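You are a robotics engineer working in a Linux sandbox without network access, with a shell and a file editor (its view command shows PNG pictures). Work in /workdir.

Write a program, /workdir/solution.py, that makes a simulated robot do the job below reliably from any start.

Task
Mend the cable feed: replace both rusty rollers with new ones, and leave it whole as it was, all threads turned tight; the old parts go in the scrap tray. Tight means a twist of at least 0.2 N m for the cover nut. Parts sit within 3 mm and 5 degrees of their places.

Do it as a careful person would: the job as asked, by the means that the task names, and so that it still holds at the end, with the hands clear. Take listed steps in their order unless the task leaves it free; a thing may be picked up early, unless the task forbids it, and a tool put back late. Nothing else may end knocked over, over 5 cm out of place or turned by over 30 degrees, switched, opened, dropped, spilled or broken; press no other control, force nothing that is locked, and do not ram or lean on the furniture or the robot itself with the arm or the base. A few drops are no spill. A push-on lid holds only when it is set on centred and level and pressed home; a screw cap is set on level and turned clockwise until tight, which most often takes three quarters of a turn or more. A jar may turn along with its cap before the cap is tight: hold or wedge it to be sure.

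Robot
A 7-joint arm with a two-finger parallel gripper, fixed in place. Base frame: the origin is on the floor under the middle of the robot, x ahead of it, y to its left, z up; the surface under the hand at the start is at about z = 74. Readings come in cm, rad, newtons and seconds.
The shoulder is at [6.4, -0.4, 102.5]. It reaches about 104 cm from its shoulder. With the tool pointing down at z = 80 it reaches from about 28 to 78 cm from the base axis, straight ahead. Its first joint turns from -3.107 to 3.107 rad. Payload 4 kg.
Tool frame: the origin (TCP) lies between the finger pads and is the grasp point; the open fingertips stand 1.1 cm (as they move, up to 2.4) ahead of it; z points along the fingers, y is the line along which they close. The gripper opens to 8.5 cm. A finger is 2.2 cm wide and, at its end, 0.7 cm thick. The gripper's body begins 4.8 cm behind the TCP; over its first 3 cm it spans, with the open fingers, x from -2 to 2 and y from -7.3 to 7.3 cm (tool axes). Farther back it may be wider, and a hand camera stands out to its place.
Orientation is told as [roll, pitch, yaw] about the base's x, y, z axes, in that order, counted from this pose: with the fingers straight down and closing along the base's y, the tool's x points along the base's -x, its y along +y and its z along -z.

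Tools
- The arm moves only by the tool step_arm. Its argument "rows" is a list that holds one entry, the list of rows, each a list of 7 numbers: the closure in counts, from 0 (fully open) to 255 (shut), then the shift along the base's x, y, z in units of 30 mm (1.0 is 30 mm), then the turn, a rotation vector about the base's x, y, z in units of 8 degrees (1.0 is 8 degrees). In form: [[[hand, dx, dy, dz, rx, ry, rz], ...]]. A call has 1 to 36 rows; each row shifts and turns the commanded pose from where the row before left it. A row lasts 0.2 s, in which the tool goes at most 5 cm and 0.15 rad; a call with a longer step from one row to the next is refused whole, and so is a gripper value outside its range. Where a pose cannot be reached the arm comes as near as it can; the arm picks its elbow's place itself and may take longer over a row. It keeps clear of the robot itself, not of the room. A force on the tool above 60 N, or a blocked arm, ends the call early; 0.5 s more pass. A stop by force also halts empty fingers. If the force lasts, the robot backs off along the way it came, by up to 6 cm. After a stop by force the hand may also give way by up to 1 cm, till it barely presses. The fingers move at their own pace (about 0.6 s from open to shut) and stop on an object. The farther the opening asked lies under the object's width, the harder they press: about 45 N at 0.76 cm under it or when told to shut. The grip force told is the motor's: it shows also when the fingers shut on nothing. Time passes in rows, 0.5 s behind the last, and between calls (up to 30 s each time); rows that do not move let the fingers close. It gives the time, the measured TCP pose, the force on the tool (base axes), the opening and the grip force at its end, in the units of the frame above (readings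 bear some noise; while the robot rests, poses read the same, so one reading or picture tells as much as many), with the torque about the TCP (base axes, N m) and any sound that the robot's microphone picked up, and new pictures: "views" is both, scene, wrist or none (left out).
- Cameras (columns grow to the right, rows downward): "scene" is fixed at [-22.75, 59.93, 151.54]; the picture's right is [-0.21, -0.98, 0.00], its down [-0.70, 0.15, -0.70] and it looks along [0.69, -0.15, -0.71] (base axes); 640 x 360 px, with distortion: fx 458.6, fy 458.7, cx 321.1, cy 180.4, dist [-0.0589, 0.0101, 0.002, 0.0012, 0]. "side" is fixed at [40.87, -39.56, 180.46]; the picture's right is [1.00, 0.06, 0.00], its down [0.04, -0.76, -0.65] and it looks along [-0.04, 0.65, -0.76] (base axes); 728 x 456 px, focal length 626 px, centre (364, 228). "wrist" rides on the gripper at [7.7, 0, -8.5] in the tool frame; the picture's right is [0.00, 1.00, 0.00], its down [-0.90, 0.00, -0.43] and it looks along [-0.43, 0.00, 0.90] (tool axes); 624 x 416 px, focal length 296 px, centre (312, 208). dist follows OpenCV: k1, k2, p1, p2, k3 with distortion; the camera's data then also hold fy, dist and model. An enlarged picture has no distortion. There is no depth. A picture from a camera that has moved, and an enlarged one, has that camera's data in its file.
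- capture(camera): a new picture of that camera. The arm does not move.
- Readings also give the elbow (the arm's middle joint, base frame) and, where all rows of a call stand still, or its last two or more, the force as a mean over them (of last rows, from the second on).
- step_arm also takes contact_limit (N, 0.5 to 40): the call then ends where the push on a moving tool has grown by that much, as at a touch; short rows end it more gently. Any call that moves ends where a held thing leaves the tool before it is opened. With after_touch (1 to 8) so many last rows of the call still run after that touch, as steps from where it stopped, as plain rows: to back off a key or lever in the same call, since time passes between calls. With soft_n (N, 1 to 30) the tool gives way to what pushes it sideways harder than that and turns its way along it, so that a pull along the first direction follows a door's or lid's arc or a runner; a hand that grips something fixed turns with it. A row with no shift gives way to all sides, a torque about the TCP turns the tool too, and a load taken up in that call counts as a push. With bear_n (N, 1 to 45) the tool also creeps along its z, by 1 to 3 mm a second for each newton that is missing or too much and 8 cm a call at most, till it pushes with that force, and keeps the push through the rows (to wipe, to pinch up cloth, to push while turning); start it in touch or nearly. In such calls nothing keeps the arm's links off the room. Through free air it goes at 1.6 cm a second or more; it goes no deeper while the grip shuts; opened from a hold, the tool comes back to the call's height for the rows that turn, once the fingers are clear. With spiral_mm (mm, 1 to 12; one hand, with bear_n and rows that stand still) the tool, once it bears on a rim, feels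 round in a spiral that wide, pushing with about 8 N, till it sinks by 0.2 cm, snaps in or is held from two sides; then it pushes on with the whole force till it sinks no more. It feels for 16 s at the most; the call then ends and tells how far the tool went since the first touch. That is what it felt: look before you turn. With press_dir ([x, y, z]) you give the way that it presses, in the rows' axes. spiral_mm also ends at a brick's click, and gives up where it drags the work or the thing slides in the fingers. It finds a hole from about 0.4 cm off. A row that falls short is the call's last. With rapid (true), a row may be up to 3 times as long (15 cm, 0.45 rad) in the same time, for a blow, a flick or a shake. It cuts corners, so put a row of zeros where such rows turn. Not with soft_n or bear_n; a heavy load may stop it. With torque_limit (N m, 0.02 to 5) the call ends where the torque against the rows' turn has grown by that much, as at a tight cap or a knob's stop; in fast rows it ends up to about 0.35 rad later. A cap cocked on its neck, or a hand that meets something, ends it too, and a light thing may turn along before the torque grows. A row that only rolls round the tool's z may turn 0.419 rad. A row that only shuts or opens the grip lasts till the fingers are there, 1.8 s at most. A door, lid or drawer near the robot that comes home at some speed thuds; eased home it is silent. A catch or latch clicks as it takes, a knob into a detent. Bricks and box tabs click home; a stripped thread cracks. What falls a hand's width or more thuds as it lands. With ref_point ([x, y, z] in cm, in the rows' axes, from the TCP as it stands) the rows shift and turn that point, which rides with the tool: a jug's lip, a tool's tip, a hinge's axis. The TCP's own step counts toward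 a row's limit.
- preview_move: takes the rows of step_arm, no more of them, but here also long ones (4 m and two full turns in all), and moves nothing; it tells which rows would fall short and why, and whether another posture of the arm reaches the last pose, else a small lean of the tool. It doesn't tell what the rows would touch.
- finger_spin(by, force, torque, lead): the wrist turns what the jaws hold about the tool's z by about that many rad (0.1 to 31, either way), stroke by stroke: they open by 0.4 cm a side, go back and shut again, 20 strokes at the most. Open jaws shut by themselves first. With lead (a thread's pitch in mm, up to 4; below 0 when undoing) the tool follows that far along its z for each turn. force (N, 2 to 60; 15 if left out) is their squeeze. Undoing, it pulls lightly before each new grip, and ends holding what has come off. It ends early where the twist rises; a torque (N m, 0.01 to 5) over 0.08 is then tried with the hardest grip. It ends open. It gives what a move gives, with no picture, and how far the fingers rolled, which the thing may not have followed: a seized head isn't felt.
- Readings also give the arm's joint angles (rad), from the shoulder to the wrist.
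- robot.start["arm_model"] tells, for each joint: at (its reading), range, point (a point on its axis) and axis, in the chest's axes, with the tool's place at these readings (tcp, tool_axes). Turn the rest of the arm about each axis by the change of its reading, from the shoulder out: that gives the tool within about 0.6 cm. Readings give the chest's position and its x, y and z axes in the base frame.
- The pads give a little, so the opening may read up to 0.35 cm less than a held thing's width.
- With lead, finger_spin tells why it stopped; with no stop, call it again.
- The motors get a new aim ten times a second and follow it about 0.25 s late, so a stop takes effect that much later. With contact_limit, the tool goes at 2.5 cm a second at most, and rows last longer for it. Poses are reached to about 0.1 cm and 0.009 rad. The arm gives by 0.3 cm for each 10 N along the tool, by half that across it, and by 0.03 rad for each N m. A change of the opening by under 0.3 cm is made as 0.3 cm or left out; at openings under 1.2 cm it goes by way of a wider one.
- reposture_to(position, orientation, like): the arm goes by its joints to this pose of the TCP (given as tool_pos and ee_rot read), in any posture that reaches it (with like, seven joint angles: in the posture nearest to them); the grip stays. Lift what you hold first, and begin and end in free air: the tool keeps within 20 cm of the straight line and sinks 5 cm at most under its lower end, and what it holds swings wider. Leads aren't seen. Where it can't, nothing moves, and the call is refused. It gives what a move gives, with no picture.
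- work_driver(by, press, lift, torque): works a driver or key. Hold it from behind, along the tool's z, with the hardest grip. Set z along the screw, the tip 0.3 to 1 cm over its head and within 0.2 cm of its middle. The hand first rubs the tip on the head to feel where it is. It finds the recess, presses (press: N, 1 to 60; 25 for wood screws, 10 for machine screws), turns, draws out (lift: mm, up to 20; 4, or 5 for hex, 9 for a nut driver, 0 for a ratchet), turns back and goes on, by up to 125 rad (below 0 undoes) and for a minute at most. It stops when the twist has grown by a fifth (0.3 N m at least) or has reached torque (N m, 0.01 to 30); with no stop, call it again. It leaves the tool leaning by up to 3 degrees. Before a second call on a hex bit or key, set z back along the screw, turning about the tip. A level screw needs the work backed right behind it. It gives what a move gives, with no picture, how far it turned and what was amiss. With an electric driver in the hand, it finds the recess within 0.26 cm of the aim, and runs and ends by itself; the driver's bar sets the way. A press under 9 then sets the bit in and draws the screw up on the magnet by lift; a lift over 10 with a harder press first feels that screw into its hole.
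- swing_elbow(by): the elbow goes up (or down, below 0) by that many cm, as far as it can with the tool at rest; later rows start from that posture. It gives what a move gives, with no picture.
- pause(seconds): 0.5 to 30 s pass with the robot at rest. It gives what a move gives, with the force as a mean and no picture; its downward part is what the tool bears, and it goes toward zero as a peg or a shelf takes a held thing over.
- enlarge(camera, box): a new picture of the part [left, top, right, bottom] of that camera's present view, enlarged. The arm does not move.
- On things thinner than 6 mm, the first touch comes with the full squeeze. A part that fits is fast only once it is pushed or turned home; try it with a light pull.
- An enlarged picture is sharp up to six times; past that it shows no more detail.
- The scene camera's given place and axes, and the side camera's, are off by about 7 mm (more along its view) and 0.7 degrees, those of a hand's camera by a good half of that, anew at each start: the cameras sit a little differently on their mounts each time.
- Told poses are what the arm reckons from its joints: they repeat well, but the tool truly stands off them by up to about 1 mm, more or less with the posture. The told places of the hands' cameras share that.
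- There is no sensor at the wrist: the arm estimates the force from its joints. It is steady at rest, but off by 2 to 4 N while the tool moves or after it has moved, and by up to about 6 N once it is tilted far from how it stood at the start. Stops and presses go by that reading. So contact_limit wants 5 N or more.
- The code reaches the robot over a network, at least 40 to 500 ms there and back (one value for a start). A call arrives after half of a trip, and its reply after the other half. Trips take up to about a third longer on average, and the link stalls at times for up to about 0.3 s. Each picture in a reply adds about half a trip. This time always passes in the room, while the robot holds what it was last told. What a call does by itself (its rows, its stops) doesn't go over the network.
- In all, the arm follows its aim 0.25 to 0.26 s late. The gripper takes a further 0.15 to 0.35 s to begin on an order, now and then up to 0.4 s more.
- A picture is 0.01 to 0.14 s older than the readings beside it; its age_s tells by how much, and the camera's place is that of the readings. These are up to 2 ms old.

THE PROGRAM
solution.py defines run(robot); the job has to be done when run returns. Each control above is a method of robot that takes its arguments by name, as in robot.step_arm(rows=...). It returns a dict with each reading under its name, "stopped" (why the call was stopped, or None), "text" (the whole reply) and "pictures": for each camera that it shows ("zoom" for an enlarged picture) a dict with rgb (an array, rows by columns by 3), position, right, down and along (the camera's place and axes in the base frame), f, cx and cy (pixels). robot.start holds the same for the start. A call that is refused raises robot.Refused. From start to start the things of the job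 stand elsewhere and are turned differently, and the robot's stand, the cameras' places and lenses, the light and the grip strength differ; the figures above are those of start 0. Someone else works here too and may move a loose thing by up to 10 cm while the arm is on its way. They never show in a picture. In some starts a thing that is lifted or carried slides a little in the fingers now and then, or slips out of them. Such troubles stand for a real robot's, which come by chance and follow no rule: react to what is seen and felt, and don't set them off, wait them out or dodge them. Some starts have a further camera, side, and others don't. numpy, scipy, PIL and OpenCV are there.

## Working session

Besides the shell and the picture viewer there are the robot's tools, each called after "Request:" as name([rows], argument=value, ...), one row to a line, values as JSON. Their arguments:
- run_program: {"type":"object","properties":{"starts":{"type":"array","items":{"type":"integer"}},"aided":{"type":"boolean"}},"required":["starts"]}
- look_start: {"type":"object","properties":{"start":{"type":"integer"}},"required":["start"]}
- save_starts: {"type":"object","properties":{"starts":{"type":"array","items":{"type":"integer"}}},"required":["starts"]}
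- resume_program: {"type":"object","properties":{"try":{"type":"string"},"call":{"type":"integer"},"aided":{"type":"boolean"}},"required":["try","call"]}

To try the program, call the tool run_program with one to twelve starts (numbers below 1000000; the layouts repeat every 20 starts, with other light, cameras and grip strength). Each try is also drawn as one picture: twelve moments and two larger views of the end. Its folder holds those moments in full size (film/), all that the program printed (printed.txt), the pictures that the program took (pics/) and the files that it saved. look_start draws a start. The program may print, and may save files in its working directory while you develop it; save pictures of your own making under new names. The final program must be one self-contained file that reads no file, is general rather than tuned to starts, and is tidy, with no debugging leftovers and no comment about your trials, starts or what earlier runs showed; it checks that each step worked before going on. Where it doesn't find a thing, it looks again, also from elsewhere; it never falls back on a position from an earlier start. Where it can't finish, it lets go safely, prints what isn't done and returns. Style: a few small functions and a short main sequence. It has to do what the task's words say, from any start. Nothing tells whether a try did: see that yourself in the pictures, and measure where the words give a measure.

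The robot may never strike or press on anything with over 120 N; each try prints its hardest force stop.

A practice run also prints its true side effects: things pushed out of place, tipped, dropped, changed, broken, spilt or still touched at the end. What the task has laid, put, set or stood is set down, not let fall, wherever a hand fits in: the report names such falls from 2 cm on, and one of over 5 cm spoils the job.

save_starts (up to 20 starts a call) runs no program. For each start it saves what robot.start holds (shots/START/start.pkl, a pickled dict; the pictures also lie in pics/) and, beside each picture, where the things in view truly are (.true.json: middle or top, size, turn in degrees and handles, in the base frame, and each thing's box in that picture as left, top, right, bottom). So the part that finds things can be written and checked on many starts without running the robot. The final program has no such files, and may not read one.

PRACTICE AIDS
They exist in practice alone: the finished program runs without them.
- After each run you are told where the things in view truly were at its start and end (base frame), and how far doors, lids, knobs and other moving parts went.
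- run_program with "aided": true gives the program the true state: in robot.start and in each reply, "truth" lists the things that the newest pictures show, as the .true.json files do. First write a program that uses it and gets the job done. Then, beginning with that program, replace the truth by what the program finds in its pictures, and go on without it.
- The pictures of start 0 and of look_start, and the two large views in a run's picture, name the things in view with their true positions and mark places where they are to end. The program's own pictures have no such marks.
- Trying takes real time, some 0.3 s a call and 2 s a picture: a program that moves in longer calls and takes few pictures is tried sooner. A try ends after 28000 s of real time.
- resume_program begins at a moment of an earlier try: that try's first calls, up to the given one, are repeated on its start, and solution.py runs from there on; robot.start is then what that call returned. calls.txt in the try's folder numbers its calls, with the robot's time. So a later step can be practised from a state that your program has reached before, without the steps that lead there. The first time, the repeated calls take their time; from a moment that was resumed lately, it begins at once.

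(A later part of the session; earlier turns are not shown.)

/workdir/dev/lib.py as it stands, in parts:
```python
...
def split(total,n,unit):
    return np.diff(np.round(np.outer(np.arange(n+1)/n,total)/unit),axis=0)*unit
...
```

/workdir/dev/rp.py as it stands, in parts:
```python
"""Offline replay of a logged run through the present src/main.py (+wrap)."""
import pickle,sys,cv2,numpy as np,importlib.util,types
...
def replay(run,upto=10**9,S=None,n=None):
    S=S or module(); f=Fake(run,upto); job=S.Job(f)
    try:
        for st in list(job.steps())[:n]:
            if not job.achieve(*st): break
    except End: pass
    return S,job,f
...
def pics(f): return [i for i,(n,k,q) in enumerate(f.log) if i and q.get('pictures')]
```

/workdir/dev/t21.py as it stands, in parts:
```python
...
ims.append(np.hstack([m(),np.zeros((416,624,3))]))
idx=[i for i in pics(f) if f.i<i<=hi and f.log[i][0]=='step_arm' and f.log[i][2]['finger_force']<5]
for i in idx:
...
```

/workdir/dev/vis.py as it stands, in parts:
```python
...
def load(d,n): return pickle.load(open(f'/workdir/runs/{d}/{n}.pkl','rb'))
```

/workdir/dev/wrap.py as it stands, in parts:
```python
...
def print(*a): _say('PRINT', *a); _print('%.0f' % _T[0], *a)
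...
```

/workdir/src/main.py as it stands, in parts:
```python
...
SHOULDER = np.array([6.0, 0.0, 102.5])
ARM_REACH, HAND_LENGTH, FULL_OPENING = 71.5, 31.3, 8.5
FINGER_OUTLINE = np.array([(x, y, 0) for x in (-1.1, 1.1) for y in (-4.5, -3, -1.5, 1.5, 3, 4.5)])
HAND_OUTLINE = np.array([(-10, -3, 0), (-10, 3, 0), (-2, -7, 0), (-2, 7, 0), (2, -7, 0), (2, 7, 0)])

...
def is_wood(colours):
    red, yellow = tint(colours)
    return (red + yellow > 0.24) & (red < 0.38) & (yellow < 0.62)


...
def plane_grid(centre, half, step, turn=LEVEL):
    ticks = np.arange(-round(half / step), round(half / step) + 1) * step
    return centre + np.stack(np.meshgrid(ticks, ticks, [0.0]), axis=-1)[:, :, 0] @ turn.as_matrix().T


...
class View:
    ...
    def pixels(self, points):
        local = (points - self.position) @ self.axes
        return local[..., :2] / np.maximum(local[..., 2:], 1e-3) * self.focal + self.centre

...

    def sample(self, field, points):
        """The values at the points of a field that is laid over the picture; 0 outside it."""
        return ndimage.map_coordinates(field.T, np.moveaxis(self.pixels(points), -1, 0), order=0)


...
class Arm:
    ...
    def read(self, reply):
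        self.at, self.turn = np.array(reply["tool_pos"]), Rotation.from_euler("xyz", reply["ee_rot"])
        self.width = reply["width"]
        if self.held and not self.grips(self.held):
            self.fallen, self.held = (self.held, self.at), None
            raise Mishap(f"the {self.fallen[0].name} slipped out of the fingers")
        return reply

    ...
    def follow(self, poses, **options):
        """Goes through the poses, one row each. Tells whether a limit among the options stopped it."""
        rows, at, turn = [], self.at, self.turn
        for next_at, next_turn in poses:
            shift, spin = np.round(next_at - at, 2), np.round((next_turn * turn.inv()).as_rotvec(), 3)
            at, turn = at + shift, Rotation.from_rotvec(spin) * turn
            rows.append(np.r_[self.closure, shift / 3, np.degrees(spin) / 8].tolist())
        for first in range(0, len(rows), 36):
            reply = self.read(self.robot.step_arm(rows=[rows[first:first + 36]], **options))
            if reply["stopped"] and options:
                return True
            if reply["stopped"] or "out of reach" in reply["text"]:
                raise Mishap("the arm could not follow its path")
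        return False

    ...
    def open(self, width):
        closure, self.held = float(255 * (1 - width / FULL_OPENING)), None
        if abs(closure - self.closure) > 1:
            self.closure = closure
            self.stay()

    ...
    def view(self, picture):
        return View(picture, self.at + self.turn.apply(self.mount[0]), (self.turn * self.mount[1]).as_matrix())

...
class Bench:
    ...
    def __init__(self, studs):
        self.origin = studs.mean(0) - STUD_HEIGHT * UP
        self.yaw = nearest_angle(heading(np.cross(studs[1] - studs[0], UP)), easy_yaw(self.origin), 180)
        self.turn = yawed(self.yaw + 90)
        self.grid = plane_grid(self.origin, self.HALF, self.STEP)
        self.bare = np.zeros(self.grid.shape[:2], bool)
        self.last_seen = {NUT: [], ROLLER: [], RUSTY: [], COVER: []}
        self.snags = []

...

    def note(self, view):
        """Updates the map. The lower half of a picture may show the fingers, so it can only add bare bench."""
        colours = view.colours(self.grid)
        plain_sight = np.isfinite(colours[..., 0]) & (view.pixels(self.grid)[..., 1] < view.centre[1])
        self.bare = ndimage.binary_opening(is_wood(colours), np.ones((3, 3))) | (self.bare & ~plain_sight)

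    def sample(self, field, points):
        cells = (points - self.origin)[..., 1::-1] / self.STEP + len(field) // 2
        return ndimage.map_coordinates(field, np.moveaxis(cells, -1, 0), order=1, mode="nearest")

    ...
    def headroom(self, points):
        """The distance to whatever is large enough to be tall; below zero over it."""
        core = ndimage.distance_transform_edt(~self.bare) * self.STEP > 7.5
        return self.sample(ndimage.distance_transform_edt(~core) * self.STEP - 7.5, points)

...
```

View /workdir/tmp/m.png

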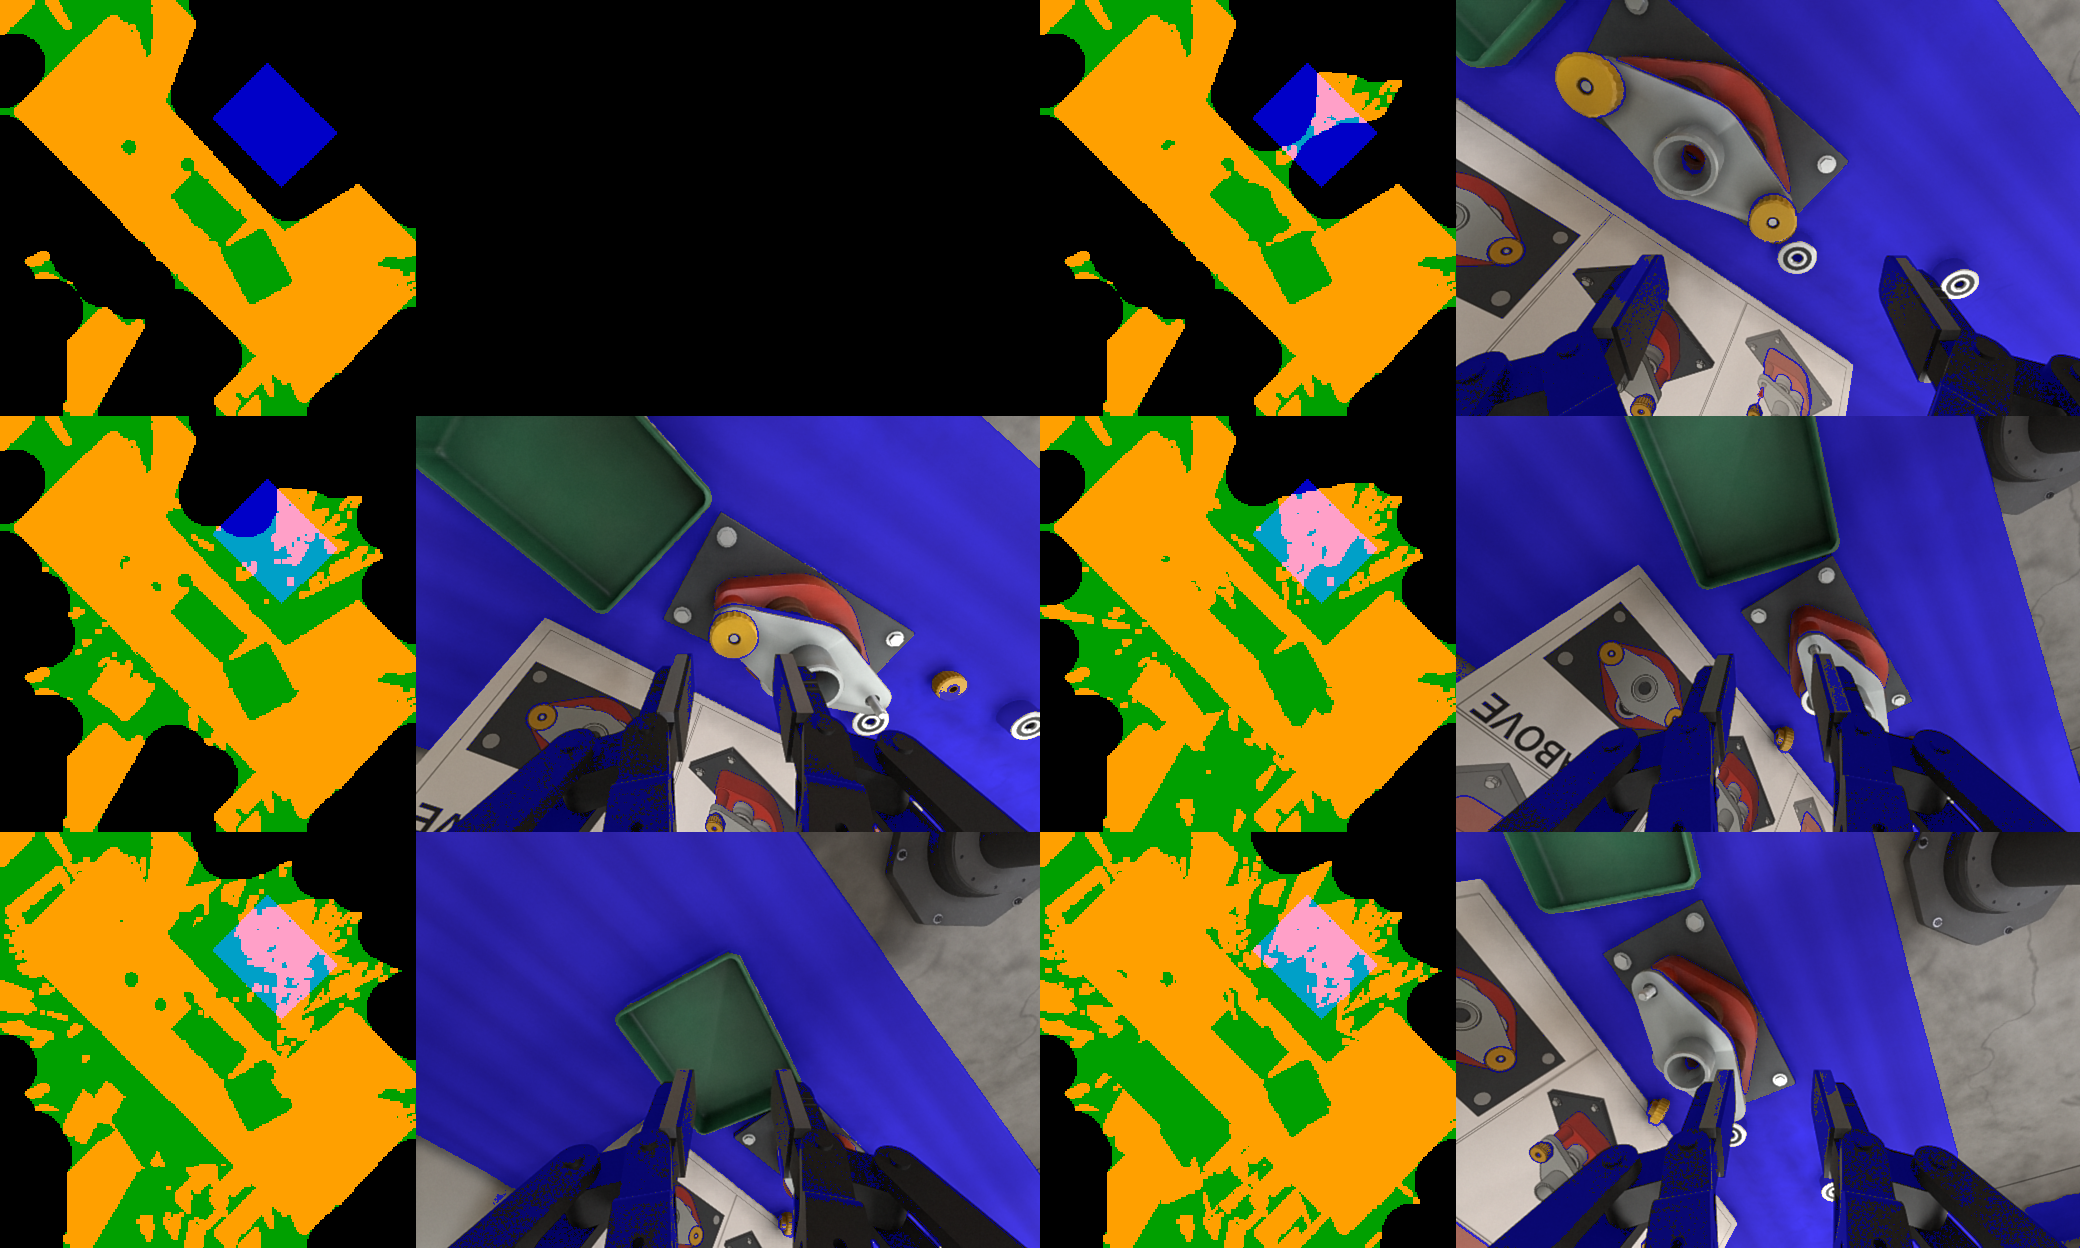

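```bash
cd /workdir; ls shots | tr '\n' ' '; cat > dev/t22.py <<'E'
import pickle,glob,numpy as np
from scipy.spatial.transform import Rotation as R
for p in sorted(glob.glob('/workdir/shots/*/start.pkl'),key=lambda s:int(s.split('/')[-2])):
    s=pickle.load(open(p,'rb')); w=s['pictures']['wrist']; t=R.from_euler('xyz',s['ee_rot'])
    print(p.split('/')[-2],w['rgb'].shape,round(w['f'],1),w['cx'],w['cy'],t.inv().apply(np.array(w['position'])-s['tool_pos']).round(2),t.inv().apply(w['along']).round(3),[k for k in w if k not in('rgb','position','right','down','along','f','cx','cy')])
E
python3 dev/t22.py; ls runs | wc -l; ls runs/*/log.pkl | tr '\n' ' '
```

```text
0 1 10 11 12 13 14 15 16 17 18 19 2 3 4 5 6 7 8 9 0 (416, 624, 3) 295.6 312.0 208.0 [-7.56 -0.04  8.46] [ 0.429  0.    -0.903] ['age_s']
1 (416, 624, 3) 295.6 312.0 208.0 [-7.82 -0.07  8.45] [ 0.429 -0.001 -0.903] ['age_s']
2 (416, 624, 3) 295.6 312.0 208.0 [-7.67  0.16  8.47] [ 0.429 -0.001 -0.903] ['age_s']
3 (416, 624, 3) 295.6 312.0 208.0 [-7.82 -0.15  8.44] [ 0.431 -0.002 -0.903] ['age_s']
4 (416, 624, 3) 295.6 312.0 208.0 [-7.65  0.16  8.46] [ 0.431  0.002 -0.903] ['age_s']
5 (416, 624, 3) 295.6 312.0 208.0 [-7.58  0.07  8.45] [ 0.43   0.002 -0.903] ['age_s']
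6 (416, 624, 3) 295.6 312.0 208.0 [-7.58  0.12  8.41] [ 0.432  0.001 -0.902] ['age_s']
7 (416, 624, 3) 295.6 312.0 208.0 [-7.64 -0.17  8.45] [ 0.43   0.    -0.903] ['age_s']
8 (416, 624, 3) 295.6 312.0 208.0 [-7.8  -0.01  8.44] [ 0.429  0.001 -0.903] ['age_s']
9 (416, 624, 3) 295.6 312.0 208.0 [-7.61  0.1   8.45] [ 0.431  0.    -0.902] ['age_s']
10 (416, 624, 3) 295.6 312.0 208.0 [-7.71 -0.15  8.44] [ 0.43  -0.001 -0.903] ['age_s']
11 (416, 624, 3) 295.6 312.0 208.0 [-7.66  0.14  8.45] [ 0.43  -0.001 -0.903] ['age_s']
12 (416, 624, 3) 295.6 312.0 208.0 [-7.49  0.03  8.48] [ 0.429  0.001 -0.903] ['age_s']
13 (416, 624, 3) 295.6 312.0 208.0 [-7.58 -0.11  8.42] [ 0.431  0.    -0.902] ['age_s']
14 (416, 624, 3) 295.6 312.0 208.0 [-7.55  0.04  8.46] [ 0.43   0.001 -0.903] ['age_s']
15 (416, 624, 3) 295.6 312.0 208.0 [-7.52  0.01  8.44] [ 0.429  0.001 -0.903] ['age_s']
16 (416, 624, 3) 295.6 312.0 208.0 [-7.63 -0.12  8.45] [ 0.43   0.002 -0.903] ['age_s']
17 (416, 624, 3) 295.6 312.0 208.0 [-7.6   0.11  8.44] [ 0.43  -0.    -0.903] ['age_s']
18 (416, 624, 3) 295.6 312.0 208.0 [-7.71  0.16  8.49] [ 0.429  0.001 -0.903] ['age_s']
19 (416, 624, 3) 295.6 312.0 208.0 [-7.84  0.    8.43] [ 0.432  0.    -0.902] ['age_s']
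60
runs/011_start0/log.pkl runs/011_start10/log.pkl runs/011_start17/log.pkl runs/011_start18/log.pkl runs/011_start3/log.pkl runs/011_start4/log.pkl runs/012_start0/log.pkl runs/012_start10/log.pkl runs/012_start17/log.pkl runs/012_start18/log.pkl runs/013_start1/log.pkl runs/013_start2/log.pkl runs/013_start3/log.pkl runs/013_start4/log.pkl runs/013_start5/log.pkl runs/013_start6/log.pkl runs/014_start11/log.pkl runs/014_start12/log.pkl runs/014_start13/log.pkl runs/014_start14/log.pkl runs/014_start15/log.pkl runs/014_start16/log.pkl runs/014_start19/log.pkl runs/014_start21/log.pkl runs/014_start7/log.pkl runs/014_start9/log.pkl runs/015_start11/log.pkl runs/015_start12/log.pkl runs/015_start13/log.pkl runs/015_start14/log.pkl runs/015_start15/log.pkl runs/015_start16/log.pkl runs/015_start19/log.pkl runs/015_start21/log.pkl runs/015_start7/log.pkl runs/015_start9/log.pkl runs/016_start1/log.pkl runs/016_start11/log.pkl runs/016_start12/log.pkl runs/016_start15/log.pkl runs/016_start3/log.pkl runs/016_start7/log.pkl runs/017_start0/log.pkl runs/017_start15/log.pkl runs/017_start2/log.pkl runs/017_start5/log.pkl runs/018_start0/log.pkl runs/018_start2/log.pkl runs/018_start5/log.pkl runs/018_start8/log.pkl 
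```

```bash
cd /workdir; cp src/main.py src/main_v3.py; python3 - <<'E'
s=open('src/main.py').read()
old=s[s.index("    def note(self, view):"):s.index("    def sample(self, field, points):\n        cells")]
new='''    def note(self, view):
        """Updates the map from that part of a picture which the fingers never cover."""
        colours = view.colours(self.grid)
        seen = np.isfinite(colours[..., 0]) & (view.pixels(self.grid)[..., 1] < FINGER_ROW)
        self.bare[seen] = ndimage.binary_opening(is_wood(colours), np.ones((3, 3)))[seen]
        self.once_bare |= self.bare

'''
s=s.replace(old,new)
s=s.replace("        self.bare = np.zeros(self.grid.shape[:2], bool)\n","        self.bare, self.once_bare = np.zeros((2, *self.grid.shape[:2]), bool)\n")
s=s.replace("core = ndimage.distance_transform_edt(~self.bare) * self.STEP > 7.5","core = ndimage.distance_transform_edt(~self.once_bare) * self.STEP > 7.5")
s=s.replace("ARM_REACH, HAND_LENGTH, FULL_OPENING = 71.5, 31.3, 8.5\n","ARM_REACH, HAND_LENGTH, FULL_OPENING = 71.5, 31.3, 8.5\nFINGER_ROW = 230\n")
open('src/main.py','w').write(s)
E
cat > dev/t23.py <<'E'
from rp import *
import sys
ims=[]
for run in sys.argv[1:]:
    S,job,f=replay(run,n=1); b=job.bench
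    if b is None: print('no bench',run); continue
    g=S.plane_grid(b.origin,45,0.3,b.turn)[:250]
    def m():
        h=b.headroom(g); return np.dstack([b.sample(b.bare*1.,g)*255,(h>0)*160,b.sample(b.once_bare*1.,g)*120])[::-1]
    idx=[i for i in pics(f) if f.i<i and f.log[i][0]=='step_arm' and f.log[i][2]['finger_force']<5]
    for k,i in enumerate(idx):
        b.note(view(job,f,i))
        if k==2: first=m()
    im=np.ascontiguousarray(np.hstack([first,m()])[:,:,::-1].astype(np.uint8)); cv2.putText(im,run,(4,16),0,0.5,(0,255,255),1); ims.append(im)
while len(ims)%3: ims.append(ims[0]*0)
cv2.imwrite('/workdir/tmp/m.png',np.vstack([np.hstack(ims[i:i+3]) for i in range(0,len(ims),3)]))
E
cd dev; time python3 t23.py 013_start{1,2,3,4,5,6} 015_start{7,9,11,12,13,14,15,16,19,21} 018_start5 018_start0
```

```text
find the feed: it found no way there; nothing moved
real	0m39.836s
user	0m38.725s
sys	0m1.401s
```

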